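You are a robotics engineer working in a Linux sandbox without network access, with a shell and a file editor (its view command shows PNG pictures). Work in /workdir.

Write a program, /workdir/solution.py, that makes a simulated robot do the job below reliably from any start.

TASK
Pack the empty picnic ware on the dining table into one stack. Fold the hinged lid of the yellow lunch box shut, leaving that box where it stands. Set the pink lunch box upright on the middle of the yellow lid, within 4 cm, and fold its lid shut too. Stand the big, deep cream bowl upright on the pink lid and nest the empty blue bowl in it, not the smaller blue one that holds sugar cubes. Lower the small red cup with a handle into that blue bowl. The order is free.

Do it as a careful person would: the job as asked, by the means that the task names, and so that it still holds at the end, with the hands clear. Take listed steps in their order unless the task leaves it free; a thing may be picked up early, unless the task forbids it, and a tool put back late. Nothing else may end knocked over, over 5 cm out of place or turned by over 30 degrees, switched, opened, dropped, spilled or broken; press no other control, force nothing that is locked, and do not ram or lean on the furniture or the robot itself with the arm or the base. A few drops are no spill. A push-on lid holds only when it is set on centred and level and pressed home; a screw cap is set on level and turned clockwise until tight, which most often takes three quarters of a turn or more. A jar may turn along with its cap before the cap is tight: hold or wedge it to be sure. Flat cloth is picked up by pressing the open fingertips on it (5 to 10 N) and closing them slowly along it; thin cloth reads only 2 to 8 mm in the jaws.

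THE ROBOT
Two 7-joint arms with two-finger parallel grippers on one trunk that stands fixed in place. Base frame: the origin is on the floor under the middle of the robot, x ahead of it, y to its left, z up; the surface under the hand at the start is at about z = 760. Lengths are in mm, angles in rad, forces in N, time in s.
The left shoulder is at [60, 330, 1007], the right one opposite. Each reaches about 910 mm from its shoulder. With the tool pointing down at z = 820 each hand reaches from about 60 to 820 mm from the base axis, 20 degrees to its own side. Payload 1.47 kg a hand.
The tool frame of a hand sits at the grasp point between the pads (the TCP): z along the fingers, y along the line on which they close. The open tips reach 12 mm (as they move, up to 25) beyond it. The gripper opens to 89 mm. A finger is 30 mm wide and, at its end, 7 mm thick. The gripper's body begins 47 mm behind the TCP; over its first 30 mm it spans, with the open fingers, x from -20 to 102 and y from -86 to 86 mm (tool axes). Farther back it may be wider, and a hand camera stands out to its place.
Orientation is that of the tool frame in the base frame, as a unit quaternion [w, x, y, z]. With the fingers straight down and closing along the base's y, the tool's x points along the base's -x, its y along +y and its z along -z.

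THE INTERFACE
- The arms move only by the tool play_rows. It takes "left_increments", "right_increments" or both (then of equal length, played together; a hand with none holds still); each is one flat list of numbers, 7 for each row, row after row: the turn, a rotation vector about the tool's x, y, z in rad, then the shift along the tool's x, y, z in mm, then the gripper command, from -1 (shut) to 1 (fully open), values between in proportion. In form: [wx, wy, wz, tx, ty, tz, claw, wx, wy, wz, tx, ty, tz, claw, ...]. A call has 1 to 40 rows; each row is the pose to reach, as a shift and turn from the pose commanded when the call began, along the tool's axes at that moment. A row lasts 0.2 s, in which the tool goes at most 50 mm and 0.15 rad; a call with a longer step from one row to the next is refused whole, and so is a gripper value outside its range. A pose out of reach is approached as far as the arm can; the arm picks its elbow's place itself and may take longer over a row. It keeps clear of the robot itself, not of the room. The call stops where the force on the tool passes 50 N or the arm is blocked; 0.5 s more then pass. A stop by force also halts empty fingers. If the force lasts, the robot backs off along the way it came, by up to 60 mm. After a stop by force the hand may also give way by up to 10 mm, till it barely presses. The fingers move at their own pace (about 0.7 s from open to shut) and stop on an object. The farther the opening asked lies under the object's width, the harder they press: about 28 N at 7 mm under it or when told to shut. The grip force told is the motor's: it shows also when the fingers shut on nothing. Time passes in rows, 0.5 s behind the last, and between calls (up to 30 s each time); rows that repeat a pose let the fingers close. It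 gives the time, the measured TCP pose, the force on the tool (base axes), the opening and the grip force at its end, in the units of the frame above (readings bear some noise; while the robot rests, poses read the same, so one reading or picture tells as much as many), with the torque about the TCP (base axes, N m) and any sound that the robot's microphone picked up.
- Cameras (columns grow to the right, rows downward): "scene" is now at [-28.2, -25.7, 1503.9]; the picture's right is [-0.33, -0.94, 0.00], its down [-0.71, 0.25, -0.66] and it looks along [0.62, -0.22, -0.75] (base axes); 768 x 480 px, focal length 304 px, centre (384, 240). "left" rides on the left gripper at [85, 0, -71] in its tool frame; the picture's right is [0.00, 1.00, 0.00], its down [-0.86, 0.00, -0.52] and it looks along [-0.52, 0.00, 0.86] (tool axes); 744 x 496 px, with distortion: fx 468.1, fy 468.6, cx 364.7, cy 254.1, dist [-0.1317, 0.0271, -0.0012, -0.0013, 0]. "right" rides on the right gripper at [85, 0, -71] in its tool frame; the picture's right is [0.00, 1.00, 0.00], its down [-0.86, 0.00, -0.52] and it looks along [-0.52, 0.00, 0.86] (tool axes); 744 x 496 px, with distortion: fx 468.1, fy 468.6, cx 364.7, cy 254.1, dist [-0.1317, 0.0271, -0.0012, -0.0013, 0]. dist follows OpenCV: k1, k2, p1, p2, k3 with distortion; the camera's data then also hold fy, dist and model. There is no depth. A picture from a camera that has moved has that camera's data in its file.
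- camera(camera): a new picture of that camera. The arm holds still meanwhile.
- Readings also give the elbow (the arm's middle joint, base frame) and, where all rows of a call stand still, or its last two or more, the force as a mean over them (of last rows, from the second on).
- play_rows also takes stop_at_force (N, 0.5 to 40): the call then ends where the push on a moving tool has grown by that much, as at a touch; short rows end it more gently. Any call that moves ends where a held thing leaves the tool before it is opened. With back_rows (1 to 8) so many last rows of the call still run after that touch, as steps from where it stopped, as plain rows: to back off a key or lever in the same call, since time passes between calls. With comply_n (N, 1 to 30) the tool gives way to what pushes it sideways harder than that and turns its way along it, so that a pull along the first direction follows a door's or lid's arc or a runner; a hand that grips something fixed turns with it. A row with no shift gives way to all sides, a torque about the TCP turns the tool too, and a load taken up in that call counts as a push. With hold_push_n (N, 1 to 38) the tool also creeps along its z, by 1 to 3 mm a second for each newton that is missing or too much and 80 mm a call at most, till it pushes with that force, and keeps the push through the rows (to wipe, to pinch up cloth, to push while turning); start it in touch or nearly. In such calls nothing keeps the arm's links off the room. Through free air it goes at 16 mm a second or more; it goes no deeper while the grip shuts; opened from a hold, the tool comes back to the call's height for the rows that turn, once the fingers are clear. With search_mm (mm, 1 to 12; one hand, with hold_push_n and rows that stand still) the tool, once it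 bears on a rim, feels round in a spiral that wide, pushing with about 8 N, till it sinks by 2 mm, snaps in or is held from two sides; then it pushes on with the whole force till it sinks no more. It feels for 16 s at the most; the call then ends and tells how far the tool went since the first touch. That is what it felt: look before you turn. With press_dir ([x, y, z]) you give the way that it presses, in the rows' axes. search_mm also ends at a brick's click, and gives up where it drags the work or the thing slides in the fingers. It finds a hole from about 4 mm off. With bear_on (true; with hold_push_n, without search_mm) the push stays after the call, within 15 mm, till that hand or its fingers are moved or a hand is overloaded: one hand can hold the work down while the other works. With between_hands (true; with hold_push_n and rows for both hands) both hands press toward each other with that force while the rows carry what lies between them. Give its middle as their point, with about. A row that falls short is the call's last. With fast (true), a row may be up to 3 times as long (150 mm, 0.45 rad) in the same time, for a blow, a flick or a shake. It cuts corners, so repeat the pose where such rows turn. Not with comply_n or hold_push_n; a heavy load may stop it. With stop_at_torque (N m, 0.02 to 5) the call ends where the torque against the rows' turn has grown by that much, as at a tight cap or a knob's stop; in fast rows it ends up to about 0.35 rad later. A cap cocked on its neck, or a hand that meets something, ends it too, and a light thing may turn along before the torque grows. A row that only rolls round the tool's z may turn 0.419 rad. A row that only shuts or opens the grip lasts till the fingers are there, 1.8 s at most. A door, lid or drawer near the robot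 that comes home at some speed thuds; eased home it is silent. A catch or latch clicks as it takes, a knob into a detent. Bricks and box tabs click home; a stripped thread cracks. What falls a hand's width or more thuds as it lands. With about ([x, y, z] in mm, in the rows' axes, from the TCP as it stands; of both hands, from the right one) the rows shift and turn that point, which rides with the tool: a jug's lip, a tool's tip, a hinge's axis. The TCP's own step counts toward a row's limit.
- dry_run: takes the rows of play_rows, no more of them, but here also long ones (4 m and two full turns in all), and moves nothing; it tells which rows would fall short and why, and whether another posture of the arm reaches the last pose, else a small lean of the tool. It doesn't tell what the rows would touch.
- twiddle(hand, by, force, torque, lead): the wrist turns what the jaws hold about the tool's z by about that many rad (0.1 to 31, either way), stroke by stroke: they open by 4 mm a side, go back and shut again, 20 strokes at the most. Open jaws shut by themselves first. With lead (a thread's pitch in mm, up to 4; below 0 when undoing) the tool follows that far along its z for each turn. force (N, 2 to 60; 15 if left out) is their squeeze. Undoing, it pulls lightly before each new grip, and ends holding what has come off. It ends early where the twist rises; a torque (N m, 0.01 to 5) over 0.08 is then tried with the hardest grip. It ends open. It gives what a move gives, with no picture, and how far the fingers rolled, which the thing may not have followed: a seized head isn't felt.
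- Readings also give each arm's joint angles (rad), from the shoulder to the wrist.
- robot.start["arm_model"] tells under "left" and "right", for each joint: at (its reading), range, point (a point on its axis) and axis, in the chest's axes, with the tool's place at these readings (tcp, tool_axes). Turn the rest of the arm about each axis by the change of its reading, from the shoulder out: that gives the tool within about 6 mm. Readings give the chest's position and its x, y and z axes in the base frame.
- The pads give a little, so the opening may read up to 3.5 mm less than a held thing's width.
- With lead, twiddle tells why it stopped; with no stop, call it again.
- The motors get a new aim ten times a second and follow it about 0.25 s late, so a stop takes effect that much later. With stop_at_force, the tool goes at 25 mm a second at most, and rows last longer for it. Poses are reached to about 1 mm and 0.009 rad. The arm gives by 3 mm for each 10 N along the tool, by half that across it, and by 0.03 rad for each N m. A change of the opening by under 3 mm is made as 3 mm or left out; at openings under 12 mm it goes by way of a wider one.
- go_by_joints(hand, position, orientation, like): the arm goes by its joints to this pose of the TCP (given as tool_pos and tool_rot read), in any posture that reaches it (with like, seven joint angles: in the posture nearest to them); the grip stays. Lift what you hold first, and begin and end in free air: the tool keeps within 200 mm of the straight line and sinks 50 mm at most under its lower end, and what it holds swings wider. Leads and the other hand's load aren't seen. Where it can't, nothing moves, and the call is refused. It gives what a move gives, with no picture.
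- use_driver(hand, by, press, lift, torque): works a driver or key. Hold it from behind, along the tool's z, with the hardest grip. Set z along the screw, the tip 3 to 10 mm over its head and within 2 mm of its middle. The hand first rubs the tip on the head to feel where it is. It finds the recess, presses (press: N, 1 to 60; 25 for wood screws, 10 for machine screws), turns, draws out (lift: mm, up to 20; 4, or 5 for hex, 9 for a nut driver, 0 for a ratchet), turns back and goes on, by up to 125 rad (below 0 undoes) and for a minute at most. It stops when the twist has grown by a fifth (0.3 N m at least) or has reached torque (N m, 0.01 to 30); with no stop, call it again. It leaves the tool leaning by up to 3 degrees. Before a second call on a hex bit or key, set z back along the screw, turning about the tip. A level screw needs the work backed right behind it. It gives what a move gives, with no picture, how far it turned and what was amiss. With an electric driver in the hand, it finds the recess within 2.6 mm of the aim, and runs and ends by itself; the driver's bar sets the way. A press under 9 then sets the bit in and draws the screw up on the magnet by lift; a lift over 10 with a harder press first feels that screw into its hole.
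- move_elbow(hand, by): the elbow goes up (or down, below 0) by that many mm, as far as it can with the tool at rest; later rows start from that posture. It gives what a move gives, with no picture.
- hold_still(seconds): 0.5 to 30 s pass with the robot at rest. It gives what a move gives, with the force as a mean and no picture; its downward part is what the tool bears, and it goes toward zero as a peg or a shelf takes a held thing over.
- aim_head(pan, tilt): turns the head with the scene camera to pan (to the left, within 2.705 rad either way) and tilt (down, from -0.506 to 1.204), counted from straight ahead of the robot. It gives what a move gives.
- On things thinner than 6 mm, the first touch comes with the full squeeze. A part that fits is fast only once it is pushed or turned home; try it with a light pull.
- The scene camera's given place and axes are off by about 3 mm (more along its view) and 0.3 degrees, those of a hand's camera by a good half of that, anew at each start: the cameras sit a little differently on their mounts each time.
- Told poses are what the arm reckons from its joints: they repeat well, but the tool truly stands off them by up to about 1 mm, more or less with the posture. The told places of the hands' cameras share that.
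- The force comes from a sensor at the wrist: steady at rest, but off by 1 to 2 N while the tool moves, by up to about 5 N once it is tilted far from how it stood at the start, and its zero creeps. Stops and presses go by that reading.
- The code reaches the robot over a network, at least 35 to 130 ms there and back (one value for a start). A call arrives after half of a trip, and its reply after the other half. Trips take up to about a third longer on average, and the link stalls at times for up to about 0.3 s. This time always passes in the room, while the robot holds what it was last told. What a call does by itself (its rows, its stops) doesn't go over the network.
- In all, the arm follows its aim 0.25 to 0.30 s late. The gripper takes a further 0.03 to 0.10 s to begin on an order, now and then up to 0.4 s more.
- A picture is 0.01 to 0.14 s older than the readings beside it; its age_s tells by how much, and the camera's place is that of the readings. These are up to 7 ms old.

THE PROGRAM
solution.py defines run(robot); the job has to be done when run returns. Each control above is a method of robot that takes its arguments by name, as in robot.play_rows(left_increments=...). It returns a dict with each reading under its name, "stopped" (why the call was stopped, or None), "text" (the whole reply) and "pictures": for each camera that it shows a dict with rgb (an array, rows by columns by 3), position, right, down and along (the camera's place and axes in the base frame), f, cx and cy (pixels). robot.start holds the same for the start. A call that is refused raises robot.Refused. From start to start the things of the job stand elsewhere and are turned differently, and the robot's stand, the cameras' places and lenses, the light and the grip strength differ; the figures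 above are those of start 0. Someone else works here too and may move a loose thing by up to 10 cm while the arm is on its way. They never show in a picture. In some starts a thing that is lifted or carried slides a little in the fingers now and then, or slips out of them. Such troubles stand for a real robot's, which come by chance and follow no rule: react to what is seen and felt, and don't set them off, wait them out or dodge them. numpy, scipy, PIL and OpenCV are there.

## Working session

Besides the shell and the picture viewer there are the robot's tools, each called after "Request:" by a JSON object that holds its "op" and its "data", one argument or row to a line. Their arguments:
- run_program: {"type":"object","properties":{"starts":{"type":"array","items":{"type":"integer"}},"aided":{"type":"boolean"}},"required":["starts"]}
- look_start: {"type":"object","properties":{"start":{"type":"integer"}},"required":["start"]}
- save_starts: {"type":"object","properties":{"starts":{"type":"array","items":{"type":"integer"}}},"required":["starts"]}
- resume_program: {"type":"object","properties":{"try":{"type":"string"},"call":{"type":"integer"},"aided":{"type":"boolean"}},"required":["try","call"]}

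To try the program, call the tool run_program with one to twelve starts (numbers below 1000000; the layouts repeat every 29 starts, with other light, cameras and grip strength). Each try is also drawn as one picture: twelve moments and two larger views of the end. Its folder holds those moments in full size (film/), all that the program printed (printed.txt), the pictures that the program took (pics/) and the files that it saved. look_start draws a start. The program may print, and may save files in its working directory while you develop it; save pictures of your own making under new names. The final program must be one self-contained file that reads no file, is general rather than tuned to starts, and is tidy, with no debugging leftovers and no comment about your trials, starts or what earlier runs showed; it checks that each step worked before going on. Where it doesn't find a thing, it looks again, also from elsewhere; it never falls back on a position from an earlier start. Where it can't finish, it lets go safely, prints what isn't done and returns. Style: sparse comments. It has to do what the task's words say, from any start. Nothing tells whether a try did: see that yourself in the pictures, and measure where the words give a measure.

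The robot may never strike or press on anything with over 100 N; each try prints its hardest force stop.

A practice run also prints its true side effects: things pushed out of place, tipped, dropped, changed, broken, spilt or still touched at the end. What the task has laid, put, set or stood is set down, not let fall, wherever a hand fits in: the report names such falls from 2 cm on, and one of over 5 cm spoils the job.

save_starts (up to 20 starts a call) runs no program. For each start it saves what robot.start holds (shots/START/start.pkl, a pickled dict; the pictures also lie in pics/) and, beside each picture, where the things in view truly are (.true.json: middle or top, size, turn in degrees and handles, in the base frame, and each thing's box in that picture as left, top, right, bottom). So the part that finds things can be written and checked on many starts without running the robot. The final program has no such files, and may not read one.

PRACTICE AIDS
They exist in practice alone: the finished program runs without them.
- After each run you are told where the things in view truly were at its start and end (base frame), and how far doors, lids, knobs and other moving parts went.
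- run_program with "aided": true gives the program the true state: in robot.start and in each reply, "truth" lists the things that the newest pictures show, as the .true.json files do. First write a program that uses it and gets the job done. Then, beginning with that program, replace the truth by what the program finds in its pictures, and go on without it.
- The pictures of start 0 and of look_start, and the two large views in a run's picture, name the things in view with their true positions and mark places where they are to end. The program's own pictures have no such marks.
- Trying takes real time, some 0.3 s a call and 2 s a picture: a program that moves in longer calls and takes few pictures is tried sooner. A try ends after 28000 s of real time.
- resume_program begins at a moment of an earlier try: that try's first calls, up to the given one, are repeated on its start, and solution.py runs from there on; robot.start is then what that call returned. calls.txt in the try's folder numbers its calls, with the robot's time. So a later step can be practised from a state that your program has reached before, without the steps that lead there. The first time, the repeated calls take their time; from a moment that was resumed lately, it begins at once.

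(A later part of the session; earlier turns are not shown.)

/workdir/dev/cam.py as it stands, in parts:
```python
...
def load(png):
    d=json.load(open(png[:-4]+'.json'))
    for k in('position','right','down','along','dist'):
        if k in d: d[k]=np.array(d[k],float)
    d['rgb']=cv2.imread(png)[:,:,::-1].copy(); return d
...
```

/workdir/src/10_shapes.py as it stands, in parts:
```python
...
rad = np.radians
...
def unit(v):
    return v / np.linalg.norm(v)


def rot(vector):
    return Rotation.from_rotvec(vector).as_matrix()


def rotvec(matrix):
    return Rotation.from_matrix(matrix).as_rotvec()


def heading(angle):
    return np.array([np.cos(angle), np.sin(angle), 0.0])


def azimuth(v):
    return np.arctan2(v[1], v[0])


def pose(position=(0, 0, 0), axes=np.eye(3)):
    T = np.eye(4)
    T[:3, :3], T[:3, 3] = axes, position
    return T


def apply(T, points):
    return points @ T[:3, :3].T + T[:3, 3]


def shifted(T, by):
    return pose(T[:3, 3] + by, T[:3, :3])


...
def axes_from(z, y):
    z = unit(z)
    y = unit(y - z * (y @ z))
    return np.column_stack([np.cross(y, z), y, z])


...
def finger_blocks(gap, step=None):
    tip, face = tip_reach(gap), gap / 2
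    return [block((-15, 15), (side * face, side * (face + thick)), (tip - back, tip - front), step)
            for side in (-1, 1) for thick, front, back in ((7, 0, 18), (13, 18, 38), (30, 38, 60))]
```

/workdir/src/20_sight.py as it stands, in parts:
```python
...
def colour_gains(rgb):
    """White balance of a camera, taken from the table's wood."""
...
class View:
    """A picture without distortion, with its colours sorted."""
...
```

```bash
cd /workdir && cat src/20_sight.py && cat dev/t1.py dev/lab.py dev/cam.py dev/kin.py
```

```text
# ---------------------------------------------------------------- seeing

WOOD = np.array([185.0, 131.0, 79.0])
WARE_PAINTS = ("yellow", "pink", "cream", "blue", "red")


def ramp(value, start, full):
    return np.clip((value - start) / (full - start), 0, 1)


def hue_sat_val(rgb):
    hue, sat, val = cv2.split(cv2.cvtColor(np.float32(rgb) / 255, cv2.COLOR_RGB2HSV))
    return (hue + 90) % 360 - 90, sat, val


def colour_gains(rgb):
    """White balance of a camera, taken from the table's wood."""
    hue, sat, val = hue_sat_val(rgb)
    wood = (hue > 20) & (hue < 39) & (sat > 0.42) & (sat < 0.72) & (val > 0.4)
    if wood.mean() < 0.05:
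        return np.ones(3)
    gains = WOOD / np.median(rgb[wood], axis=0)
    return np.clip(gains / gains[1], 0.85, 1.18)


def paints(rgb):
    hue, sat, val = hue_sat_val(rgb)
    lit = ramp(val, 0.16, 0.26)
    golden = ramp(hue, 33.5, 37.5) * ramp(hue, 74, 68) * lit
    deep = ramp(sat - np.interp(hue, [35, 42, 50, 60], [0.72, 0.58, 0.43, 0.27]).astype(np.float32), -0.04, 0.04)
    rosy = ramp(hue, -75, -65) * ramp(hue - 12 * ramp(sat, 0.3, 0.55), 6, -2) * ramp(sat, 0.07, 0.14) * lit
    found = {
        "yellow": golden * deep,
        "cream": golden * (1 - deep) * ramp(sat, 0.06, 0.14),
        "pink": rosy * ramp(sat, 0.74, 0.64),
        "red": ramp(hue, -14, -8) * ramp(hue, 21, 14) * ramp(sat, 0.5, 0.62) * ramp(val, 0.08, 0.16),
        "blue": ramp(hue, 180, 195) * ramp(hue, 250, 235) * ramp(sat, 0.15, 0.3) * ramp(val, 0.12, 0.24),
        "white": ramp(sat, 0.4, 0.28) * ramp(val, 0.22, 0.32),
        "wood": ramp(hue, 19, 23) * ramp(hue, 37.5, 34.5) * ramp(sat, 0.25, 0.35) * ramp(val, 0.12, 0.2),
    }
    found["cup"] = np.maximum(found["red"], found["white"])
    found["ware"] = np.max([found[paint] for paint in WARE_PAINTS], axis=0)
    found["vague"] = np.max([found["ware"], ramp(sat, 0.3, 0.2), ramp(val, 0.14, 0.08)], axis=0)
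    return found


class View:
    """A picture without distortion, with its colours sorted."""

    def __init__(self, picture, gains, hidden=()):
        self.origin = np.asarray(picture["position"], float)
        self.axes = np.array([picture["right"], picture["down"], picture["along"]], float)
        self.centre = np.array([picture["cx"], picture["cy"]], float)
        self.f = picture["f"]
        rgb = picture["rgb"]
        self.size = rgb.shape[1::-1]
        self.open = np.ones(rgb.shape[:2], np.float32)
        if "dist" in picture:
            lens = np.array([[self.f, 0, self.centre[0]], [0, picture["fy"], self.centre[1]], [0, 0, 1]])
            self.f *= 0.93
            pinhole = np.array([[self.f, 0, self.centre[0]], [0, self.f, self.centre[1]], [0, 0, 1]])
            maps = cv2.initUndistortRectifyMap(lens, np.asarray(picture["dist"], float), None, pinhole,
                                               self.size, cv2.CV_32FC1)
            rgb = cv2.remap(rgb, *maps, cv2.INTER_LINEAR)
            self.open = cv2.erode(cv2.remap(self.open, *maps, cv2.INTER_NEAREST), np.ones((3, 3), np.uint8))
        for corners in hidden:
            pixels, depth = self.project(corners)
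            cv2.fillConvexPoly(self.open, cv2.convexHull(np.int32(pixels[depth > 5].round())), 0)
        self.rgb = cv2.GaussianBlur(np.float32(np.minimum(rgb * gains, 255)), (0, 0), 0.7)
        self.paint = paints(self.rgb)

    def project(self, points):
        local = (points - self.origin) @ self.axes.T
        depth = local[..., 2]
        return self.centre + self.f * local[..., :2] / np.maximum(depth, 1)[..., None], depth

    def read(self, image, pixels):
        grid = np.float32(np.clip(pixels, -9, 9999))
        values = cv2.remap(image, grid if grid.ndim == 3 else grid[None], None, cv2.INTER_LINEAR)
        return values if grid.ndim == 3 else values[0]

    def evidence(self, paint, points):
        """1 where the points show that paint, -1 on plain background, 0 where they may be hidden."""
        pixels, _ = self.project(points)
        own = self.read(self.paint[paint], pixels)
        vague = self.read(self.paint["vague"], pixels)
        if paint == "white":
            vague = vague * (1 - self.read(self.paint["red"], pixels))
        return (own - (1 - np.maximum(own, vague))) * self.read(self.open, pixels)

    def shown_parts(self, thing):
        mouths = [part for part in PARTS[thing.name] if part.kind == "mouth"]
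        facing = mouths and unit(self.origin - apply(thing.T, mouths[0].points.mean(0))) @ thing.T[:3, 2] > 0.15
        return [part for part in PARTS[thing.name] if part.kind != ("shell" if facing else "mouth")]

    def outline(self, thing, spacing):
        """Per part: points of the thing's contour in the room, and their outward normals in the picture."""
        hulls = []
        for part in self.shown_parts(thing):
            points = apply(thing.frame(part), part.points)
            pixels, depth = self.project(points)
            points, pixels = points[depth > 15], pixels[depth > 15]
            if len(points) < 4:
                continue
            order = cv2.convexHull(np.float32(pixels), returnPoints=False).ravel()
            sides = np.roll(pixels[order], -1, 0) - pixels[order]
            normals = sides[:, ::-1] * [1, -1] / np.maximum(np.linalg.norm(sides, axis=1), 1e-9)[:, None]
            hulls.append((part, points[order], normals, (normals * pixels[order]).sum(1)))
        for part, corners, normals, _ in hulls:
            sides = np.roll(corners, -1, 0) - corners
            run = np.r_[0, np.cumsum(np.linalg.norm(sides, axis=1))]
            marks = np.arange(spacing / 2, run[-1], spacing)
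            k = np.searchsorted(run, marks, side="right") - 1
            points = corners[k] + sides[k] * ((marks - run[k]) / np.diff(run)[k])[:, None]
            pixels, _ = self.project(points)
            keep = self.read(self.open, pixels) > 0.99 if len(points) else np.zeros(0, bool)
            for other, _, other_normals, offsets in hulls:
                if other is not part and other.paint == part.paint:
                    keep &= (pixels @ other_normals.T - offsets).max(1) > 1.5
            if keep.any():
                yield part, points[keep], normals[k][keep]

    def edges(self, paint, points, normals, reach):
        """Seeks the paint's edge along each normal. Gives its offset (mm), strength, and if the place shows."""
        pixels, depth = self.project(points)
        mm = depth / self.f
        stride = np.maximum(1.0, reach / mm / 18)
        steps = np.arange(-21, 22)
        line = pixels[:, None] + normals[:, None] * (steps * stride[:, None])[..., None]
        own, rgb, clear = (self.read(image, line) for image in (self.paint[paint], self.rgb, self.open))
        inner, outer = (own[:, :-6] + own[:, 1:-5]) / 2, (own[:, 5:-1] + own[:, 6:]) / 2
        contrast = np.linalg.norm(rgb[:, 2:-4] - rgb[:, 4:-2], axis=2)
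        offsets = steps[3:-3] * (stride * mm)[:, None]
        span = np.maximum(reach, 3 * mm)[:, None]
        strength = inner * (np.maximum(inner - outer, 0) + 0.25) * np.sqrt(contrast / 40)
        strength *= (np.minimum(clear[:, :-6], clear[:, 6:]) > 0.99) * (np.abs(offsets) <= span)
        best = np.argmax(strength * (1 - 0.4 * (offsets / span) ** 2), axis=1)
        rows = np.arange(len(points))
        around = np.clip(best[:, None] + [-1, 0, 1], 0, offsets.shape[1] - 1)
        weights = contrast[rows[:, None], around] ** 2 + 1e-6
        offset = (offsets[rows[:, None], around] * weights).sum(1) / weights.sum(1)
        vague = self.read(self.paint["vague"], line[:, 18])
        shows = np.maximum(own[:, 18], 1 - vague) * (np.minimum(clear[:, 18], clear[:, 24]) > 0.99)
        return offset, ramp(strength[rows, best], 0.15, 0.5), shows, depth


# How far a fit may stray from its guess: shift x, y, z, turn x, y, z, and the lid.
LEVEL = np.array([40, 40, 0.05, 1e-4, 1e-4, 0.5, 0.3])
LOOSE = np.array([40, 40, 30, 0.4, 0.4, 0.5, 0.3])
IN_HAND = np.array([8, 8, 8, 0.15, 0.15, 0.15, 0.1])


def fit(guess, views, slack=LEVEL, reach=22):
    """Draws a thing's contour onto the edges in the views. Its match is the share that lies on them."""
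    thing, moved = guess, np.zeros(7)
    spacing = 4 if guess.name == "cup" else 7
    schedule = [reach, reach, reach * 0.7, reach * 0.5, reach * 0.3, 4, 3, 3]
    for span in schedule:
        normal, pull = np.diag(1 / slack ** 2), -moved / slack ** 2
        on_edge = showing = total = 0.0
        for view in views:
            for part, points, normals in view.outline(thing, spacing):
                offset, strength, shows, depth = view.edges(part.paint, points, normals, span)
                pixels, _ = view.project(points)
                slant = ((pixels - view.centre) * normals).sum(1) / view.f
                outward = normals @ view.axes[:2] - slant[:, None] * view.axes[2]
                hinge, axis = apply(thing.T, HINGE), -thing.T[:3, 1]
                swing = (np.cross(axis, points - hinge) * outward).sum(1) * (part.kind == "lid")
                J = np.column_stack([outward, np.cross(points - thing.at, outward), swing])
                noise = 0.8 + depth / view.f * 1.2
                weight = strength / (1 + (offset / np.maximum(span / 2.5, noise)) ** 2) ** 2 / (4 * noise ** 2)
                normal += (J.T * weight) @ J
                pull += (J.T * weight) @ offset
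                hit = strength * (np.abs(offset) < 1 + 1.3 * noise)
                on_edge += hit.sum()
                showing += np.maximum(shows, hit).sum()
                total += len(points)
        step = np.linalg.solve(normal, pull)
        moved += step
        T = pose(thing.at + step[:3], rot(step[3:6]) @ thing.T[:3, :3])
        lid = np.clip(thing.lid + step[6], 0, LID_OPEN + 0.03) if thing.name in ("yellow", "pink") else 0.0
        thing = Thing(thing.name, T, lid, on_edge / max(showing, 0.45 * total, 25))
    return thing


def attitudes(name):
    """The ways in which a thing may rest, each at many turns."""
    upright, inverted = np.eye(3), rot(np.pi * X)
    if name in BOWLS:
        return [(Thing(name, pose(axes=axes)), [0]) for axes in (upright, inverted)]
    turns = np.linspace(0, 2 * np.pi, 24, endpoint=False)
    if name == "cup":
        lying = [rot(rad(22) * Y) @ rot(side * np.pi / 2 * X) for side in (-1, 1)]
        return [(Thing(name, pose(axes=axes)), turns) for axes in [upright, inverted] + lying]
    return [(Thing(name, pose(), lid), turns) for lid in (LID_OPEN, 0.0)]


def candidates(name, views, heights, count=5):
    """Coarse places where the views show the thing's colours in its shape."""
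    cell, margin = 6.0, 32
    xs, ys = np.arange(0, 1130, cell), np.arange(-780, 830, cell)
    plane = np.stack(np.meshgrid(xs, ys, [0.0], indexing="ij"), -1)[:, :, 0]
    layers = {}

    def layer(paint, z):
        key = paint, round(z / cell)
        if key not in layers:
            layers[key] = sum(view.evidence(paint, plane + key[1] * cell * Z) for view in views)
        return layers[key]

    found = []
    for height in heights:
        for shape, turns in attitudes(name):
            best, best_turn = None, None
            shape = shape.resting_on(height)
            for turn in turns:
                thing = replace(shape, T=pose(axes=rot(turn * Z)) @ shape.T)
                upward = thing.T[2, 2] > 0.5
                votes, voters = 0.0, 0
                for part in PARTS[name]:
                    if part.kind == ("shell" if upward else "mouth"):
                        continue
                    middle = part.points.mean(0)
                    spots = middle + 0.85 * (part.points[::2] - middle) if part.kind != "handle" else [middle] * 3
                    paint = "red" if part.paint == "cup" else part.paint
                    if name == "cup" and part.kind == "body":
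                        spots = part.points[::2]
                    for x, y, z in apply(thing.frame(part), np.array(spots)):
                        i, j = margin + round(x / cell), margin + round(y / cell)
                        votes = votes + layer(paint, z)[i:i + len(xs) - 2 * margin, j:j + len(ys) - 2 * margin]
                        voters += 1
                votes = votes / voters
                best_turn = np.where(votes > best, turn, best_turn) if best is not None else np.full(votes.shape, turn)
                best = votes if best is None else np.maximum(best, votes)
            for _ in range(3):
                i, j = np.unravel_index(np.argmax(best), best.shape)
                place = pose([xs[i + margin], ys[j + margin], 0], rot(best_turn[i, j] * Z))
                found.append((best[i, j], replace(shape, T=place @ shape.T)))
                best[max(i - 7, 0):i + 8, max(j - 7, 0):j + 8] = -9
    found.sort(key=lambda entry: -entry[0])
    return [thing for votes, thing in found[:count] if votes > 0.2]


import sys,time; sys.path.insert(0,'dev')
from lab import start_truth,load; from mont import mont
exec(open('src/10_shapes.py').read()+open('src/20_sight.py').read())
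def overlay(v,things,s=1):
    im=cv2.resize(np.uint8(v.rgb[:,:,::-1]*(0.5+0.5*v.open[...,None])),None,fx=s,fy=s)
    for t in things:
        for part,P,N in v.outline(t,4):
            for u in v.project(P)[0]: cv2.circle(im,tuple(np.int32((u+.5)*s)),1,(0,255,0),-1)
    return im
def hid(d,gap):
    A=np.array([d['right'],d['down'],d['along']]).T; C=np.array([[0,1,0],[-.8575,0,-.5145],[-.5145,0,.8575]]).T
    R=A@C.T; T=pose(d['position']-R@[85,0,-71],R); return [apply(T,b) for b in finger_blocks(gap)]
if __name__=='__main__':
  for s in map(int,sys.argv[1:]):
    th=start_truth(s); V=[]
    for c in('scene','left','right'):
        d=load(f'shots/{s}/pics/000_{c}.png'); V.append(View(d,colour_gains(d['rgb']),hid(d,89) if c!='scene' else ()))
    t0=time.time(); out=[]; line=f'{s:2d}'
    for n in PARTS:
        F=sorted([fit(c,V) for c in candidates(n,V,[TABLE])],key=lambda t:-t.match)
        if not F: line+=f' | {n} NONE'; continue
        b=F[0]; out.append(b); e=apart(b.at,th[n]['p']); dy=np.degrees((azimuth(b.T[:3,0])-th[n]['yaw']+np.pi)%(2*np.pi)-np.pi) if n not in BOWLS else 0
        oth=max([f.match for f in F if apart(f.at,b.at)>30 or abs(f.tilt-b.tilt)>.3]+[0])
        line+=f' | {n[:3]} {e:3.0f} {dy:3.0f} m{b.match:.2f}/{oth:.2f}'+('!' if e>8 or abs(dy)>15 or b.tilt>.1 else ' ')
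    print(line,f'{time.time()-t0:.1f}s')
  mont([overlay(v,out) for v in V],'view/a.png',3,0.85)
import sys; sys.path.insert(0,'dev')
from cam import *
Z=np.array([0,0,1.]); T=np.linspace(0,2*np.pi,40,endpoint=False)
def circ(r,z): return np.c_[r*np.cos(T),r*np.sin(T),np.full(40,z)]
def ring(a,b,r,z): P=rrect(a,b,r); return np.c_[P,np.full(len(P),z)]
def truth_things(L):
    out={}
    for t in L:
        n=t['name']
        if n.endswith('lunch box lid'):
            f=np.cross(Z,t['axis']); f/=np.linalg.norm(f); out['pink' if 'second' in n else 'yellow']=dict(p=np.array(t['pivot'])+71*f-44*Z,yaw=np.arctan2(f[1],f[0]),lid=np.radians(t['now']),tilt=0)
        elif n in('mixing bowl','soup bowl'):
            out['cream' if n[0]=='m' else 'blue']=dict(p=np.array(t['centre'])-(35 if n[0]=='m' else 30.5)*Z,yaw=0,tilt=t['tilt'])
        elif n=='coffee cup':
            h=(np.array(t['handles'][0])-t['centre'])*[1,1,0]; h/=np.linalg.norm(h); out['cup']=dict(p=np.array(t['centre'])-19*h-27.5*Z,yaw=np.arctan2(h[1],h[0]),tilt=t['tilt'])
    return out
def start_truth(s):
    L=[]
    for c in('scene','left','right'): L+=json.load(open(f'shots/{s}/pics/000_{c}.true.json'))['things']
    return truth_things(L)
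def parts(n,t):
    c,s=np.cos(t['yaw']),np.sin(t['yaw']); R=np.array([[c,-s,0],[s,c,0],[0,0,1]])
    if n in('pink','yellow'):
        a=t['lid']; Q=np.array([[np.cos(a),0,-np.sin(a)],[0,1,0],[np.sin(a),0,np.cos(a)]]); H=np.array([-71,0,44])
        L=[(n,np.vstack([ring(69,105,22,43),ring(63,99,20,1)])),(n,(np.vstack([ring(69,105,22,44),ring(66,103,22,66),ring(58,94,18,73)])-H)@Q.T+H)]
    elif n=='cream': L=[('creamout',np.vstack([circ(85,70),circ(71,21),circ(51,0)])),('cream',circ(85,70))]
    elif n=='blue': L=[(n,np.vstack([circ(74,60),circ(60,18),circ(43,0)]))]
    else: L=[('red',np.vstack([circ(28.5,55),circ(26,0)])),('white',circ(25.5,55))]
    return [(k,P@R.T+t['p']) for k,P in L]
K=['table','yellow','pink','cream','creamout','blue','red','white']
def labels(d,th):
    H,W=d['rgb'].shape[:2]; M=np.full((H,W),255,np.uint8)
    def fill(P,v):
        Q=P-d['position']; z=Q@d['along']
        if z.min()<20: return
        r=np.hypot(Q@d['right'],Q@d['down'])/z
        if r.min()>1.6: return
        cv2.fillConvexPoly(M,cv2.convexHull(np.round(np.clip(proj(d,P),-5000,5000)).astype(np.int32)),v)
    if 'yellow' in th:
        o=th['yellow']['p']*[1,1,0]
        for x in range(-170,320,40):
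            for y in range(-160,510,40): fill(o+[[x+a,y+b,760] for a in(0,40) for b in(0,40)],0)
    for n,t in sorted(th.items(),key=lambda kv:-np.linalg.norm(kv[1]['p']-d['position'])):
        for k,P in parts(n,t): fill(P,K.index(k))
    return M
if __name__=='__main__':
    import pickle
    D=[]
    for s in range(40):
        th=start_truth(s)
        for c in('scene','left','right'):
            d=load(f'shots/{s}/pics/000_{c}.png'); M=labels(d,th); im=cv2.GaussianBlur(d['rgb'],(3,3),0)
            if c!='scene': M[325:,:225]=255; M[325:,520:]=255
            D.append((s,c,{k:im[cv2.erode((M==i).astype(np.uint8),np.ones((5,5),np.uint8))>0] for i,k in enumerate(K)}))
    pickle.dump(D,open('dev/cols.pkl','wb'))
    cols=[(40,90,140),(0,220,220),(200,120,255),(160,160,160),(80,120,80),(255,80,0),(0,0,255),(255,255,255)]
    ims=[]
    for norm in(0,1):
        im=np.zeros((520,900,3),np.uint8)
        for s,c,d in D:
            ref=np.median(d['table'],0)
            if norm==0 and s<8: print(s,c,ref)
            for i,k in enumerate(K):
                v=d[k].astype(float)
                if not len(v) or k=='creamout': continue
                v=v[np.random.randint(len(v),size=120)]
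                if norm: v=v*np.array([185,125,62])/ref; v=v/np.maximum(v.max(1,keepdims=True),255)*255
                h=cv2.cvtColor(v[None].astype(np.float32)/255,cv2.COLOR_RGB2HSV)[0]
                X=(((h[:,0]+160)%360-20)*3.7).astype(int).clip(0,899); Y=(510-h[:,1]*500).astype(int)
                im[Y,X]=cols[i]
        for hh in(-120,-60,-30,0,20,30,40,50,60): cv2.putText(im,str(hh),(int((hh+140)*3.7)-8,12),0,0.35,(255,255,255))
        ims.append(im)
    cv2.imwrite('view/a.png',np.hstack(ims))
import json,cv2,numpy as np
def load(png):
    d=json.load(open(png[:-4]+'.json'))
    for k in('position','right','down','along','dist'):
        if k in d: d[k]=np.array(d[k],float)
    d['rgb']=cv2.imread(png)[:,:,::-1].copy(); return d
def proj(d,P):
    P=np.asarray(P,float)-d['position']; z=P@d['along']; x=P@d['right']/z; y=P@d['down']/z
    if 'dist' in d:
        k1,k2,p1,p2,k3=d['dist']; r=x*x+y*y; f=1+k1*r+k2*r*r
        x,y=x*f+2*p1*x*y+p2*(r+2*x*x),y*f+p1*(r+2*y*y)+2*p2*x*y
    return np.stack([d['cx']+d['f']*x,d['cy']+d.get('fy',d['f'])*y],-1)
def ray(d,uv):
    uv=np.asarray(uv,float).reshape(-1,1,2)
    K=np.array([[d['f'],0,d['cx']],[0,d.get('fy',d['f']),d['cy']],[0,0,1]])
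    n=cv2.undistortPoints(uv,K,d.get('dist',np.zeros(5))).reshape(-1,2)
    return n[:,:1]*d['right']+n[:,1:]*d['down']+d['along']
def onplane(d,uv,ax,val):
    r=ray(d,uv); t=(val-d['position'][ax])/r[:,ax]; return d['position']+r*t[:,None]
def rrect(a,b,r,n=8):
    P=[]
    for k,(sx,sy) in enumerate([(1,1),(-1,1),(-1,-1),(1,-1)]):
        t=np.linspace(0,np.pi/2,n)+k*np.pi/2
        P.append(np.c_[sx*(a-r)+r*np.cos(t),sy*(b-r)+r*np.sin(t)])
    P=np.vstack(P); Q=np.vstack([P,P[:1]])
    return np.vstack([np.linspace(Q[i],Q[i+1],10 if np.linalg.norm(Q[i]-Q[i+1])>10 else 1,endpoint=False) for i in range(len(P))])
def draw(d,curves,box=None,s=3,col=(255,0,0)):
    im=cv2.resize(d['rgb'][:,:,::-1],None,fx=s,fy=s,interpolation=cv2.INTER_CUBIC)
    for C in curves:
        uv=(proj(d,C)+0.5)*s-0.5
        cv2.polylines(im,[np.round(uv*8).astype(np.int32)],True,col,1,cv2.LINE_AA,3)
    if box: im=im[box[1]*s:box[3]*s,box[0]*s:box[2]*s]
    return im
import pickle,numpy as np,re
from scipy.spatial.transform import Rotation as Rot
np.set_printoptions(precision=3,suppress=True,linewidth=180)
def rot(v): return Rot.from_rotvec(v).as_matrix()
def fk(m,q):
    R=np.eye(3);t=np.zeros(3);P=[];A=[]
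    for a,p,d in zip(np.array(m['axis']),np.array(m['point']),np.array(q)-m['at']):
        P.append(R@p+t);A.append(R@a)
        S=rot(a*d); t=t+R@(p-S@p); R=R@S
    return np.array(P)+[0,0,1007],np.array(A),R@m['tcp']+t+[0,0,1007],R@np.array(m['tool_axes']).T
if __name__=='__main__':
    d=pickle.load(open('shots/3/start.pkl','rb'))
    for h in('left','right'):
        P,A,t,R=fk(d['arm_model'][h],np.zeros(7)); print(h,'\n',np.c_[P,A],t,'\n',R)
    for l in open('runs/006_start3/log.txt'):
        m=re.match(r'(.*) t ([\d.]+) (\w+) (\[.*?\]).* q (\[.*?\])',l)
        if m and not m[1].startswith(('press','shut','open','out','lifted')):
            P,A,t,R=fk(d['arm_model'][m[3]],eval(m[5])); print(m[1][:8].ljust(8),m[2],m[3][0],m[4],'err',np.round(np.linalg.norm(t-eval(m[4]))),'elbow',P[3].round(),'wrist',P[5].round(),m[5])
```

```bash
cd /workdir && cat dev/xlib.py dev/x3.py; ls shots/3 shots/3/pics; ls runs/006_start3 runs/006_start3/pics | head -60
```

```text
import pickle, time
import numpy as np, cv2
from scipy.spatial.transform import Rotation as Rot
Z=np.array([0,0,1.0])
def rot(v): return Rot.from_rotvec(v).as_matrix()
def rotz(a): return rot([0,0,a])
DOWN=np.diag([-1.0,1.0,-1.0])
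def unit(v): v=np.asarray(v,float); return v/np.linalg.norm(v)
class X:
    def __init__(s,robot):
        s.r=robot; s.st=dict(robot.start); s.grip={h:(1.0 if s.st[h+'_finger_gap']>80 else -1.0) for h in('left','right')}; s.n=0; s.truth={}
        s.up(robot.start)
    def up(s,rep):
        s.st.update(rep); s.last=rep
        for t in rep.get('truth',[]) or []: s.truth[t['name']]=t
        return rep
    def pose(s,h):
        q=s.st[h+'_tool_rot']; return np.array(s.st[h+'_tool_pos']),Rot.from_quat([q[1],q[2],q[3],q[0]]).as_matrix()
    def path(s,h,way,step=35,turn=0.12,grip=None,hold=0,**kw):
        if grip is not None: s.grip[h]=grip
        p,R=s.pose(h); P=[]
        for q,Q in way:
            q=np.asarray(q,float); Q=R if Q is None else Q
            w=Rot.from_matrix(R.T@Q).as_rotvec()
            n=max(1,int(np.ceil(max(np.linalg.norm(q-p)/step,np.linalg.norm(w)/turn))))
            P+=[(p+(q-p)*k/n,R@rot(w*k/n)) for k in range(1,n+1)]
            p,R=q,Q
        P+=[P[-1]]*hold
        for i in range(0,len(P),40):
            p,R=s.pose(h); rows=[]
            for q,Q in P[i:i+40]: rows+=[*Rot.from_matrix(R.T@Q).as_rotvec(),*(R.T@(q-p)),s.grip[h]]
            rep=s.up(s.r.play_rows(**{h+'_increments':[float(x) for x in rows]},**kw))
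            if rep['stopped']: print('STOPPED',rep['stopped']); break
        return rep
    def go(s,h,p,R=None,**kw): return s.path(h,[(p,R)],**kw)
    def jaw(s,h,g,n=4):
        s.grip[h]=g
        return s.up(s.r.play_rows(**{h+'_increments':[0,0,0,0,0,0,g]*n}))
    def pic(s,c,tag=''):
        rep=s.up(s.r.camera(camera=c)); return rep['pictures'][c]
    def show(s,h,tag=''):
        d=s.st; print(tag,'t',d['t'],h,d[h+'_tool_pos'],'F',d[h+'_ft_force'],'T',d[h+'_ft_torque'],'gap',d[h+'_finger_gap'],d[h+'_finger_force'],'q',d[h+'_joint angles'],[l for l in d['text'].split('\n') if not l.startswith(('left_','right_','t:','chest','head'))])
import sys
sys.stdout=open('log.txt','w',buffering=1)
def frame(z,y):
    z=unit(z); y=unit(y-z*(np.dot(y,z))); return np.c_[np.cross(y,z),y,z]
def dirn(a): return np.array([np.cos(a),np.sin(a),0])
SH={'left':np.array([60,330,1007.]),'right':np.array([60,-330,1007.])}
def split(h,p,R):
    A=R@DOWN; q=Rot.from_matrix(A).as_quat(); yaw=2*np.arctan2(q[2],q[3]); lean=Rot.from_matrix(rotz(-yaw)@A).as_rotvec()
    w=p-247*R[:,2]-SH[h]; th=np.arctan2(w[1],w[0]); s=1 if h=='left' else -1
    yaw=th+s*((s*(yaw-th)+0.1)%(2*np.pi)-0.1)
    return np.r_[p,yaw,lean[:2]]
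def join(v): return v[:3],rotz(v[3])@rot([v[4],v[5],0])@DOWN
def mv(x,h,way,speed=35,turn=0.13,**kw):
    v=split(h,*x.pose(h)); W=[]
    for p,R in way:
        u=split(h,np.asarray(p,float),R); n=max(1,int(np.ceil(max(np.linalg.norm(u[:3]-v[:3])/speed,np.linalg.norm(u[3:]-v[3:])/turn))))
        W+=[join(v+(u-v)*k/n) for k in range(1,n+1)]; v=u
    return x.path(h,W,step=50,turn=0.15,**kw)
def gapcmd(g): return g/44.4-1
def run(robot):
    x=X(robot)
    def tr(*names):
        x.pic('scene')
        for t in x.last['truth']:
            if any(n in t['name'] for n in names): print('    ',{k:v for k,v in t.items() if k in('name','centre','now','yaw','tilt','foot_top_z')})
    def box(n):
        t=x.truth[n]; f=np.cross(Z,unit(t['axis'])); return np.array(t['pivot'])+71*f-44*Z,f
    def shut(h,c,f):
        R=frame(-Z,np.cross(Z,-f)); H=c-71*f+44*Z
        def pt(a,r=115,n=30):
            a=np.radians(a); return H+(r*np.cos(a)-n*np.sin(a)-15)*f+(r*np.sin(a)+n*np.cos(a)+25)*Z
        mv(x,h,[(pt(115)*[1,1,0]+1100*Z,R)],grip=-1); x.show(h,'above')
        mv(x,h,[(pt(115),R)],20); x.show(h,'behind')
        mv(x,h,[(pt(a),R) for a in range(110,55,-5)],20); x.show(h,'over'); tr('lid')
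        mv(x,h,[(c+45*f+(74+25+15)*Z,R)],25); x.pic(h)
        mv(x,h,[(c+45*f+(74+25-5)*Z,R)],3,stop_at_force=3); x.show(h,'touch')
        p,_=x.pose(h)
        for F in (8,14,22,30,38):
            x.up(robot.play_rows(**{h+'_increments':[0,0,0,0,0,0,-1]*8},hold_push_n=F)); x.show(h,'press %d'%F)
            if 'click' in x.last['text']: break
        mv(x,h,[(c+45*f+300*Z,R)]); tr('lunch')
    # gripper pictures
    mv(x,'left',[([420,100,1100],frame(-Z,np.array([1.,0,0])))]); x.show('left')
    mv(x,'right',[([330,-250,1130],frame([0,1,-0.6],np.array([1.,0,0])))]); x.show('right'); x.pic('right')
    mv(x,'left',[([420,100,1100],frame(-Z,np.array([0,-1.,0])))]); x.show('left'); x.pic('right')
    mv(x,'left',[([290,520,1150],frame(-Z,np.array([0,-1.,0])))]); x.show('left')
    mv(x,'right',[([480,-130,1100],frame([1,1,-0.8],np.array([1.,-1,0])))]); x.show('right'); x.pic('right')
    c,f=box('lunch box lid')
    shut('right',c,f)
    mv(x,'right',[([290,-520,1150],frame(-Z,np.array([0,-1.,0])))]); x.show('right'); robot.aim_head(pan=0.05,tilt=0.95); tr('lunch')
    # pink
    pc,pf=box('second lunch box lid')
    def wall(c,f,s):
        e=s*np.cross(Z,f); w=np.radians(7); z=-Z*np.cos(w)-e*np.sin(w)
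        R=frame(z,np.cross(z,f)); return c-24*f+104*e+43*Z+z*(30-25),R
    h='left'; p,R=wall(pc,pf,1)
    mv(x,h,[(p*[1,1,0]+1100*Z+30*pf,R)],grip=gapcmd(36)); x.show(h); x.pic(h)
    mv(x,h,[(p-60*R[:,2]+20*pf,R)]); x.pic(h)
    mv(x,h,[(p-40*R[:,2],R),(p,R)],8,stop_at_force=5); x.show(h,'at wall'); x.pic(h)
    x.jaw(h,-1,1); x.show(h,'shut'); tr('lunch')
    mv(x,h,[(p+100*Z,R)],15); x.show(h,'lifted'); x.pic(h); tr('lunch')
    q,Q=wall(c+74*Z,f,1)
    mv(x,h,[(q+26*Z,Q)],20,0.08); x.show(h,'over'); x.pic(h); tr('lunch')
    mv(x,h,[(q-10*Z,Q)],3,stop_at_force=3); x.show(h,'down %s'%q); tr('lunch')
    x.jaw(h,gapcmd(24),1); p,R=x.pose(h)
    mv(x,h,[(p-50*R[:,2],R),(p*[1,1,0]+1100*Z+30*f,R)],20); tr('lunch')
    mv(x,'left',[([290,520,1150],frame(-Z,np.array([0,-1.,0])))])
    shut('right',c+74*Z,f)
    def rim(c,r,hh,a,s,depth):
        e=dirn(a); w=np.radians(16); z=-Z*np.cos(w)-e*np.sin(w)
        return c+e*(r-2)+hh*Z+z*(depth-25),frame(z,s*e)
    def carry(h,p,R,q,Q,name,g0,g1):
        mv(x,h,[((p-150*R[:,2])*[1,1,0]+1080*Z,R)],grip=gapcmd(g0)); x.show(h,name); x.pic(h)
        mv(x,h,[(p-100*R[:,2],R)]); x.pic(h)
        mv(x,h,[(p-50*R[:,2],R)]); 
        mv(x,h,[(p,R)],8,stop_at_force=5); x.show(h,'at'); x.pic(h); tr(name)
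        x.jaw(h,-1,1); x.show(h,'shut'); tr(name)
        mv(x,h,[(p+30*Z,R)],10); x.show(h,'lifted'); x.pic(h); tr(name)
        up=q[2]+(30 if name=='mixing' else 85)
        mv(x,h,[((p-150*R[:,2])*[1,1,0]+up*Z,R),(q*[1,1,0]+up*Z,Q)],20,0.08); x.show(h,'over'); x.pic(h); tr(name)
        mv(x,h,[(q+25*Z,Q)],12)
        mv(x,h,[(q-10*Z,Q)],3,stop_at_force=3); x.show(h,'down %s'%q); x.pic(h); tr('bowl','cup')
        x.jaw(h,gapcmd(g1),1); x.show(h,'open'); p,R=x.pose(h); tr('bowl','cup')
        mv(x,h,[(p-40*R[:,2],R)],6); x.show(h,'out'); mv(x,h,[(p-120*R[:,2],R)],20); x.pic(h); tr('bowl','cup')
    b=np.array(x.truth['mixing bowl']['centre'])*[1,1,0]+760*Z
    carry('right',*rim(b,85,70,-np.pi/2,1,30),*rim(c+148*Z,85,70,-np.pi/2,1,30),'mixing',36,24)
    mv(x,'right',[([290,-520,1150],frame(-Z,np.array([0,-1.,0])))])
    b=np.array(x.truth['soup bowl']['centre'])*[1,1,0]+760*Z
    carry('left',*rim(b,75,60,2.5,-1,22),*rim(c+156*Z-3*dirn(2.0),75,60,2.0,-1,22),'soup',36,13)
    t=x.truth['coffee cup']; hd=unit((np.array(t['handles'][0])-t['centre'])*[1,1,0]); b=np.array(t['centre'])*[1,1,0]+760*Z-19*hd
    print(t)
    def cup(b,d):
        z=-Z*np.cos(.52)+d*np.sin(.52); return b+48*Z,frame(z,np.cross(d,Z))
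    carry('left',*cup(b,-hd),*cup(c+164*Z,dirn(-0.9)),'cup',80,72)
    mv(x,'left',[([290,520,1150],frame(-Z,np.array([0,-1.,0])))]); tr('')
shots/3:
pics
start.pkl

shots/3/pics:
000_left.json
000_left.png
000_left.true.json
000_right.json
000_right.png
000_right.true.json
000_scene.json
000_scene.png
000_scene.true.json
runs/006_start3:
calls.txt
film.png
log.txt
printed.txt
solution.pyls: cannot access 'runs/006_start3/pics': No such file or directory
```

View /workdir/start0/pics/000_scene.png

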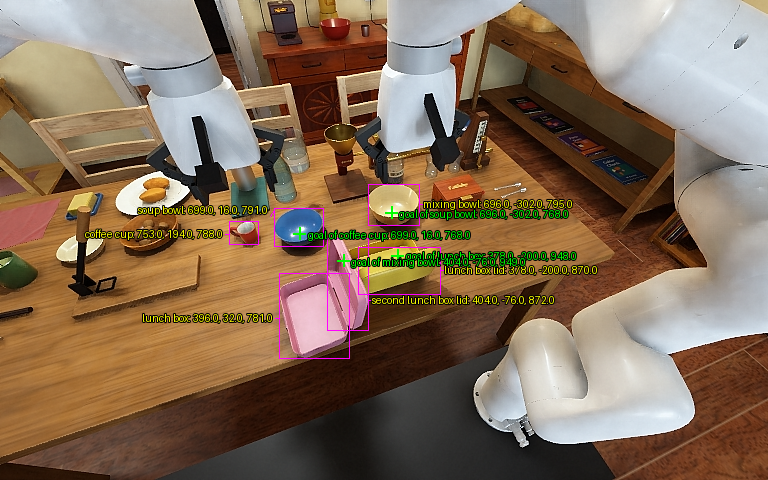

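View /workdir/runs/006_start3/film.png

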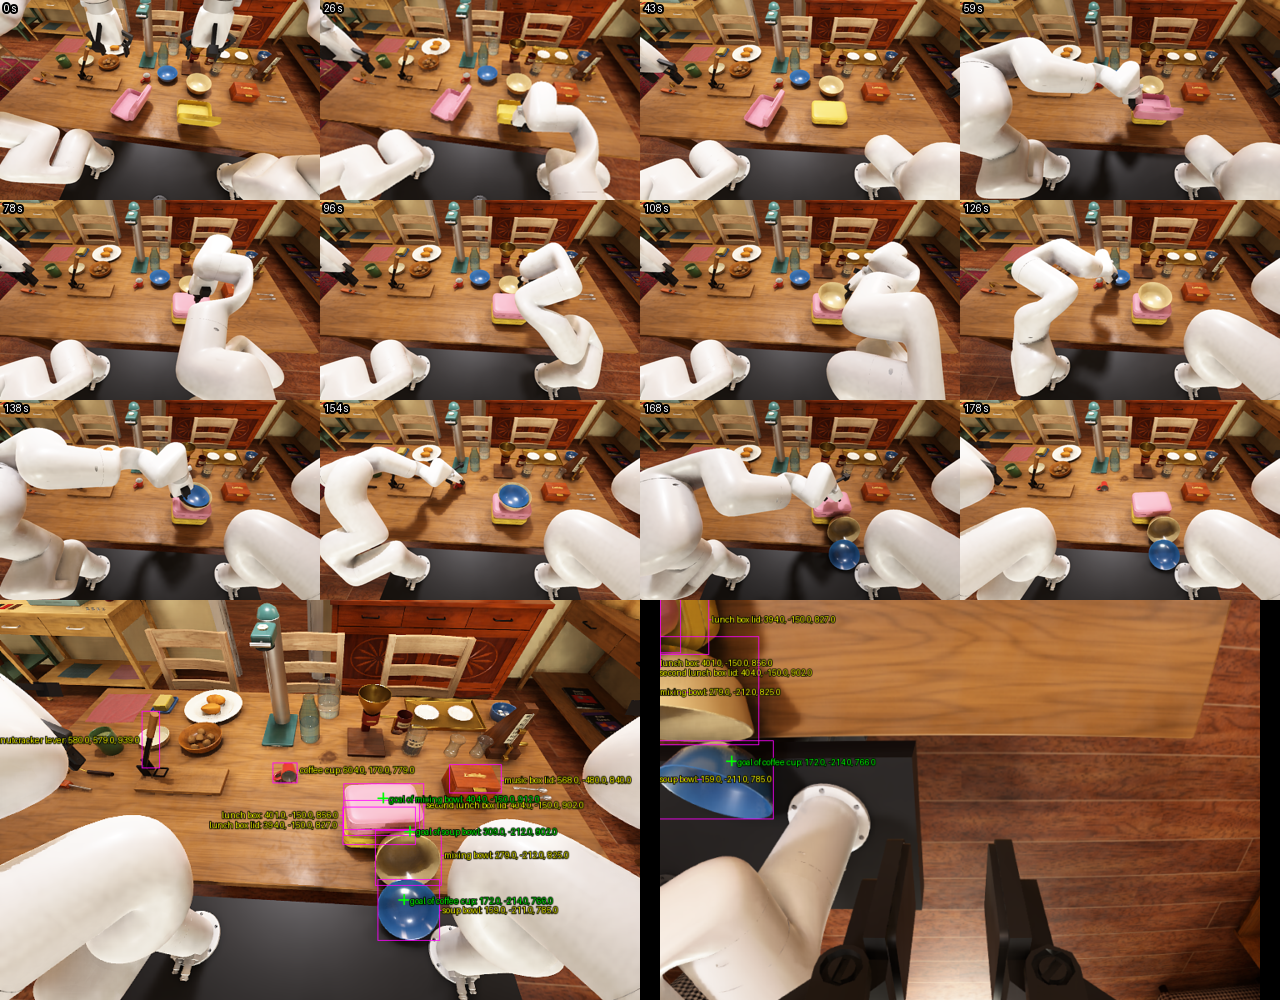

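```bash
cd /workdir && cat dev/lg.sh; cat runs/006_start3/printed.txt | tail -30; grep -n "cup" runs/006_start3/log.txt | cut -c1-260 | tail -20; python3 -c "
import pickle
d=pickle.load(open('shots/3/start.pkl','rb'))
print(d.keys()); print(d['arm_model']); print(d['text'])"
```

```text
sed -e 's/\["[a-z]* joints allow[^]]*\]"\]//; s/"[a-z]* joints allow[^]]*\]",//; s/the force on the tool changed by as much as was asked.*/touch/; s/ q \[[^]]*\]//' -e "s/'name': //; s/'centre': //; s/'foot_top_z'/z/; s/\.0\([],}]\)/\1/g; s/'//g" $1/log.txt | grep -v '^STOPPED.*touch' | cut -c1-${2:-200}
76:     {'name': 'coffee cup', 'centre': [617.0, 201.0, 788.0], 'yaw': 145.0, 'tilt': 0, 'foot_top_z': [760.0, 815.0]}
80:     {'name': 'coffee cup', 'centre': [617.0, 201.0, 788.0], 'yaw': 145.0, 'tilt': 0, 'foot_top_z': [760.0, 815.0]}
84:     {'name': 'coffee cup', 'centre': [617.0, 201.0, 788.0], 'yaw': 145.0, 'tilt': 0, 'foot_top_z': [760.0, 815.0]}
98:     {'name': 'coffee cup', 'centre': [617.0, 201.0, 788.0], 'yaw': 145.0, 'tilt': 0, 'foot_top_z': [760.0, 815.0]}
102:     {'name': 'coffee cup', 'centre': [617.0, 201.0, 788.0], 'yaw': 145.0, 'tilt': 0, 'foot_top_z': [760.0, 815.0]}
106:     {'name': 'coffee cup', 'centre': [617.0, 201.0, 788.0], 'yaw': 145.0, 'tilt': 0, 'foot_top_z': [760.0, 815.0]}
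107:{'name': 'coffee cup', 'centre': [617.0, 201.0, 788.0], 'size': [95.0, 57.0, 55.0], 'yaw': 145.0, 'tilt': 0, 'foot_top_z': [760.0, 815.0], 'handles': [[583.0, 224.0, 791.0]]}
108:cup t 146.2 left [571.8, 232.6, 1079.7] F [0.4, 0.1, 0.2] T [0.01, 0.03, -0.05] gap 79.6 0.1 q [1.426, -0.546, -1.112, 2.1, -0.436, 0.817, -0.12] ["left joints allow a turn about the tool's z of: [3.316, -3.665]"]
110:     {'name': 'coffee cup', 'centre': [617.0, 201.0, 788.0], 'yaw': 145.0, 'tilt': 0, 'foot_top_z': [760.0, 815.0]}
112:     {'name': 'coffee cup', 'centre': [616.0, 201.0, 788.0], 'yaw': 145.0, 'tilt': 1, 'foot_top_z': [759.0, 816.0]}
114:     {'name': 'coffee cup', 'centre': [616.0, 199.0, 816.0], 'yaw': 145.0, 'tilt': 1, 'foot_top_z': [787.0, 845.0]}
117:     {'name': 'coffee cup', 'centre': [604.0, 170.0, 779.0], 'yaw': 103.0, 'tilt': 84, 'foot_top_z': [733.0, 825.0]}
127:     {'name': 'coffee cup', 'centre': [604.0, 170.0, 779.0], 'yaw': 103.0, 'tilt': 84, 'foot_top_z': [733.0, 825.0]}
133:     {'name': 'coffee cup', 'centre': [604.0, 170.0, 779.0], 'yaw': 103.0, 'tilt': 84, 'foot_top_z': [733.0, 825.0]}
dict_keys(['stopped', 'text', 't', 'left_tool_pos', 'left_tool_rot', 'left_ft_force', 'left_ft_torque', 'left_finger_gap', 'left_finger_force', 'left_joint angles', 'left_elbow', 'right_tool_pos', 'right_tool_rot', 'right_ft_force', 'right_ft_torque', 'right_finger_gap', 'right_finger_force', 'right_joint angles', 'right_elbow', 'chest position', 'chest axes', 'head pan, tilt', 'pictures', 'arm_model'])
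{'left': {'at': [1.44793, -0.63303, -0.73339, 1.79839, -0.41888, 1.81933, -2.42863], 'range': [[-3.05433, 3.05433], [-2.02458, 2.05949], [-3.05433, 3.05433], [-0.05236, 3.15905], [-3.05433, 3.05433], [-1.65806, 3.10669], [-3.05433, 3.05433]], 'point': [[60.0, 330.0, 0.0], [60.0, 330.0, 0.0], [38.8, 502.0, 236.2], [77.5, 475.1, 259.3], [336.7, 294.1, 412.2], [336.7, 294.1, 412.2], [394.2, 244.4, 315.2]], 'axis': [[0.0, 0.0, -1.0], [0.9925, 0.1226, 0.0], [0.0725, -0.5871, -0.8063], [0.6712, 0.6267, -0.3959], [-0.7351, 0.6317, -0.2462], [0.6522, 0.7581, -0.0019], [0.001, 0.0016, 1.0]], 'slides': [False, False, False, False, False, False, False], 'tcp': [394.0, 244.1, 165.4], 'tool_axes': [[-1.0, -0.0025, 0.001], [-0.0025, 1.0, -0.0016], [-0.001, -0.0016, -1.0]]}, 'right': {'at': [0.67806, -0.17523, -0.03334, 1.55893, -0.00646, 1.7579, -2.49844], 'range': [[-3.05433, 3.05433], [-2.02458, 2.05949], [-3.05433, 3.05433], [-0.05236, 3.15905], [-3.05433, 3.05433], [-1.65806, 3.10669], [-3.05433, 3.05433]], 'point': [[60.0, -330.0, 0.0], [60.0, -330.0, 0.0], [20.2, -362.1, 288.5], [61.5, -331.0, 297.7], [319.4, -138.0, 437.5], [319.4, -138.0, 437.5], [380.2, -92.4, 340.5]], 'axis': [[0.0, 0.0, 1.0], [-0.6273, 0.7788, 0.0], [-0.1358, -0.1094, 0.9847], [-0.6013, 0.799, 0.0058], [0.7857, 0.59, 0.1859], [-0.6004, 0.7997, -0.0006], [0.0003, -0.0005, -1.0]], 'slides': [False, False, False, False, False, False, False], 'tcp': [380.2, -92.5, 190.7], 'tool_axes': [[-1.0, -0.0008, -0.0003], [-0.0008, 1.0, -0.0005], [0.0003, -0.0005, -1.0]]}}
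t: 0.0
left_tool_pos: [393.8, 244.3, 1172.3]
left_tool_rot: [-0.001, -0.002, 1.0, -0.001]
left_ft_force: [0.0, 0.0, 0.0]
left_ft_torque: [0.0, 0.0, 0.0]
left_finger_gap: 88.8
left_finger_force: 0.2
left_joint angles: [1.449, -0.634, -0.733, 1.798, -0.419, 1.819, -2.429]
left_elbow: [77.1, 474.9, 1266.0]
right_tool_pos: [380.4, -92.3, 1197.6]
right_tool_rot: [0.0, -0.001, 1.0, 0.0]
right_ft_force: [0.0, 0.0, 0.0]
right_ft_torque: [0.0, 0.0, 0.0]
right_finger_gap: 88.8
right_finger_force: 0.1
right_joint angles: [0.677, -0.175, -0.033, 1.559, -0.007, 1.758, -2.498]
right_elbow: [62.1, -330.8, 1305.1]
chest position: [0.1, 0.2, 1006.9]
chest axes: [[1.0, 0.0004, 0.0], [-0.0004, 1.0, 0.0], [0.0, 0.0, 1.0]]
head pan, tilt: [0.124, 0.979]
```

```bash
cd /workdir && cat > src/30_motion.py <<'EOF'
# ---------------------------------------------------------------- moving

DOWN = np.diag([-1.0, 1.0, -1.0])
WIDE = 88.8
WRIST_BACK, WRIST_ASIDE = 247.0, 76.0


class Trouble(Exception):
    """A step went otherwise than planned."""


class Hand:
    def __init__(self, rig, name):
        self.rig, self.name = rig, name
        self.side = 1 if name == "left" else -1
        self.shoulder = np.array([60.0, 330.0 * self.side, 1007.0])
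        self.opening = self.gap
        outward, lean = heading(rad(118) * self.side), rad(12)
        fingers = -Z * np.cos(lean) - outward * np.sin(lean)
        self.rest = pose([310, 500 * self.side, 1190], axes_from(fingers, np.cross(fingers, outward)))

    def reading(self, key):
        return self.rig.state[f"{self.name}_{key}"]

    @property
    def T(self):
        return pose(self.reading("tool_pos"), Rotation.from_quat(np.roll(self.reading("tool_rot"), -1)).as_matrix())

    @property
    def gap(self):
        return self.reading("finger_gap")

    def wrist(self, T):
        back = apply(T, -WRIST_BACK * Z)
        home = self.shoulder - back
        return back + WRIST_ASIDE * unit(home - T[:3, 2] * (home @ T[:3, 2]))

    def roll(self, T):
        """The tool's heading, unwrapped into the wrist's range, and how far it is from that range's ends."""
        _, _, z, w = Rotation.from_matrix(T[:3, :3] @ DOWN).as_quat()
        bearing = azimuth(apply(T, -WRIST_BACK * Z) - self.shoulder)
        wound = self.side * (2 * np.arctan2(z, w) - bearing) % (2 * np.pi)
        return bearing + self.side * wound, np.pi - abs(wound - np.pi)

    def path(self, waypoints, step, turn):
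        """Poses through the waypoints. Heading and lean are blended apart, so that a load stays level."""
        knots = []
        for T in waypoints:
            yaw, _ = self.roll(T)
            knots.append(np.r_[T[:3, 3], yaw, rotvec(rot(-yaw * Z) @ T[:3, :3] @ DOWN)[:2]])
        poses = []
        for a, b in zip(knots, knots[1:]):
            count = int(max(np.linalg.norm(b[:3] - a[:3]) / step, np.linalg.norm(b[3:] - a[3:]) / turn)) + 1
            for k in np.linspace(a, b, count + 1)[1:]:
                poses.append(pose(k[:3], rot(k[3] * Z) @ rot([k[4], k[5], 0]) @ DOWN))
        return poses

    def rows(self, poses):
        back = np.linalg.inv(self.T)
        claw = np.clip(2 * self.opening / WIDE - 1, -1, 1)
        steps = [back @ T for T in poses]
        return {f"{self.name}_increments": [float(v) for S in steps for v in (*rotvec(S[:3, :3]), *S[:3, 3], claw)]}

    def move(self, *waypoints, step=30, turn=0.12, **options):
        """Gives the reason if the move was stopped."""
        poses = self.path([self.T, *waypoints], step, turn)
        for first in range(0, len(poses), 40):
            reply = self.rig.call("play_rows", **self.rows(poses[first:first + 40]), **options)
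            if reply["stopped"]:
                return reply["stopped"]
        return None

    def grip(self, opening):
        self.opening = opening
        self.rig.call("play_rows", **self.rows([self.T]))


class Rig:
    def __init__(self, robot):
        self.robot, self.state = robot, dict(robot.start)
        self.gains = {camera: colour_gains(picture["rgb"]) for camera, picture in robot.start["pictures"].items()}
        self.hands = [Hand(self, "left"), Hand(self, "right")]
        self.clicks = 0

    def call(self, control, **arguments):
        reply = getattr(self.robot, control)(**arguments)
        self.state.update(reply)
        self.clicks += "click" in reply["text"]
        return reply

    def look(self, camera):
        picture = self.call("camera", camera=camera)["pictures"][camera]
        fingers = [apply(hand.T, corners) for hand in self.hands if hand.name == camera
                   for corners in finger_blocks(hand.gap)]
        return View(picture, self.gains[camera], fingers)


EOF
cat > dev/x4.py <<'EOF'
import sys,pickle
def run(robot):
    sys.stdout=open('log.txt','w',buffering=1)
    r=Rig(robot); L,R=r.hands
    for h in r.hands:
        print(h.move(h.rest), r.state['t'], h.reading('joint angles'), h.reading('elbow'), h.reading('tool_pos'))
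    r.call('aim_head',pan=0.05,tilt=0.95)
    out={}
    for c in('scene','left','right'):
        rep=r.call('camera',camera=c); out[c]=dict(pic=rep['pictures'][c],truth=rep.get('truth'))
    out['state']={k:v for k,v in r.state.items() if k!='pictures'}; out['gains']=r.gains
    pickle.dump(out,open('survey.pkl','wb'))
    if not EXTRA: return
    for P in([shifted(L.T,[100,0,0])],[shifted(L.T,[100,0,0]),shifted(L.T,[700,0,0]),L.T],[shifted(L.T,[900,0,0])],[L.T@pose(axes=rot(Z*3.0))]):
        rep=robot.dry_run(**L.rows(P)); print('DRY',{k:v for k,v in rep.items() if k!='pictures'})
    R.move(pose([400,-330,1150],axes_from(np.array([0,np.cos(.54),-np.sin(.54)]),X)@rot(np.pi*Z)))
    print(R.T.round(2),r.state['text'])
    for y,g in((-Y,88.8),(X,88.8),(X,30),(X,0)):
        L.opening=g; L.move(pose([400,60,1010],axes_from(-Z,y))); print(L.T.round(2)); rep=r.call('camera',camera='right')
        pickle.dump((L.T,L.gap,L.wrist(L.T),rep['pictures']['right']),open(f'g_{int(y[0])}_{int(g)}.pkl','wb'))
EOF
cat > dev/mk.sh <<'EOF'
#!/bin/sh
cd /workdir; cat "$@" > solution.py; python3 -m py_compile solution.py && wc -l solution.py
EOF
chmod +x dev/mk.sh; dev/mk.sh src/10_shapes.py src/20_sight.py src/30_motion.py dev/x4.py; echo "EXTRA=1" >> solution.py
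```

```text
534 solution.py
```

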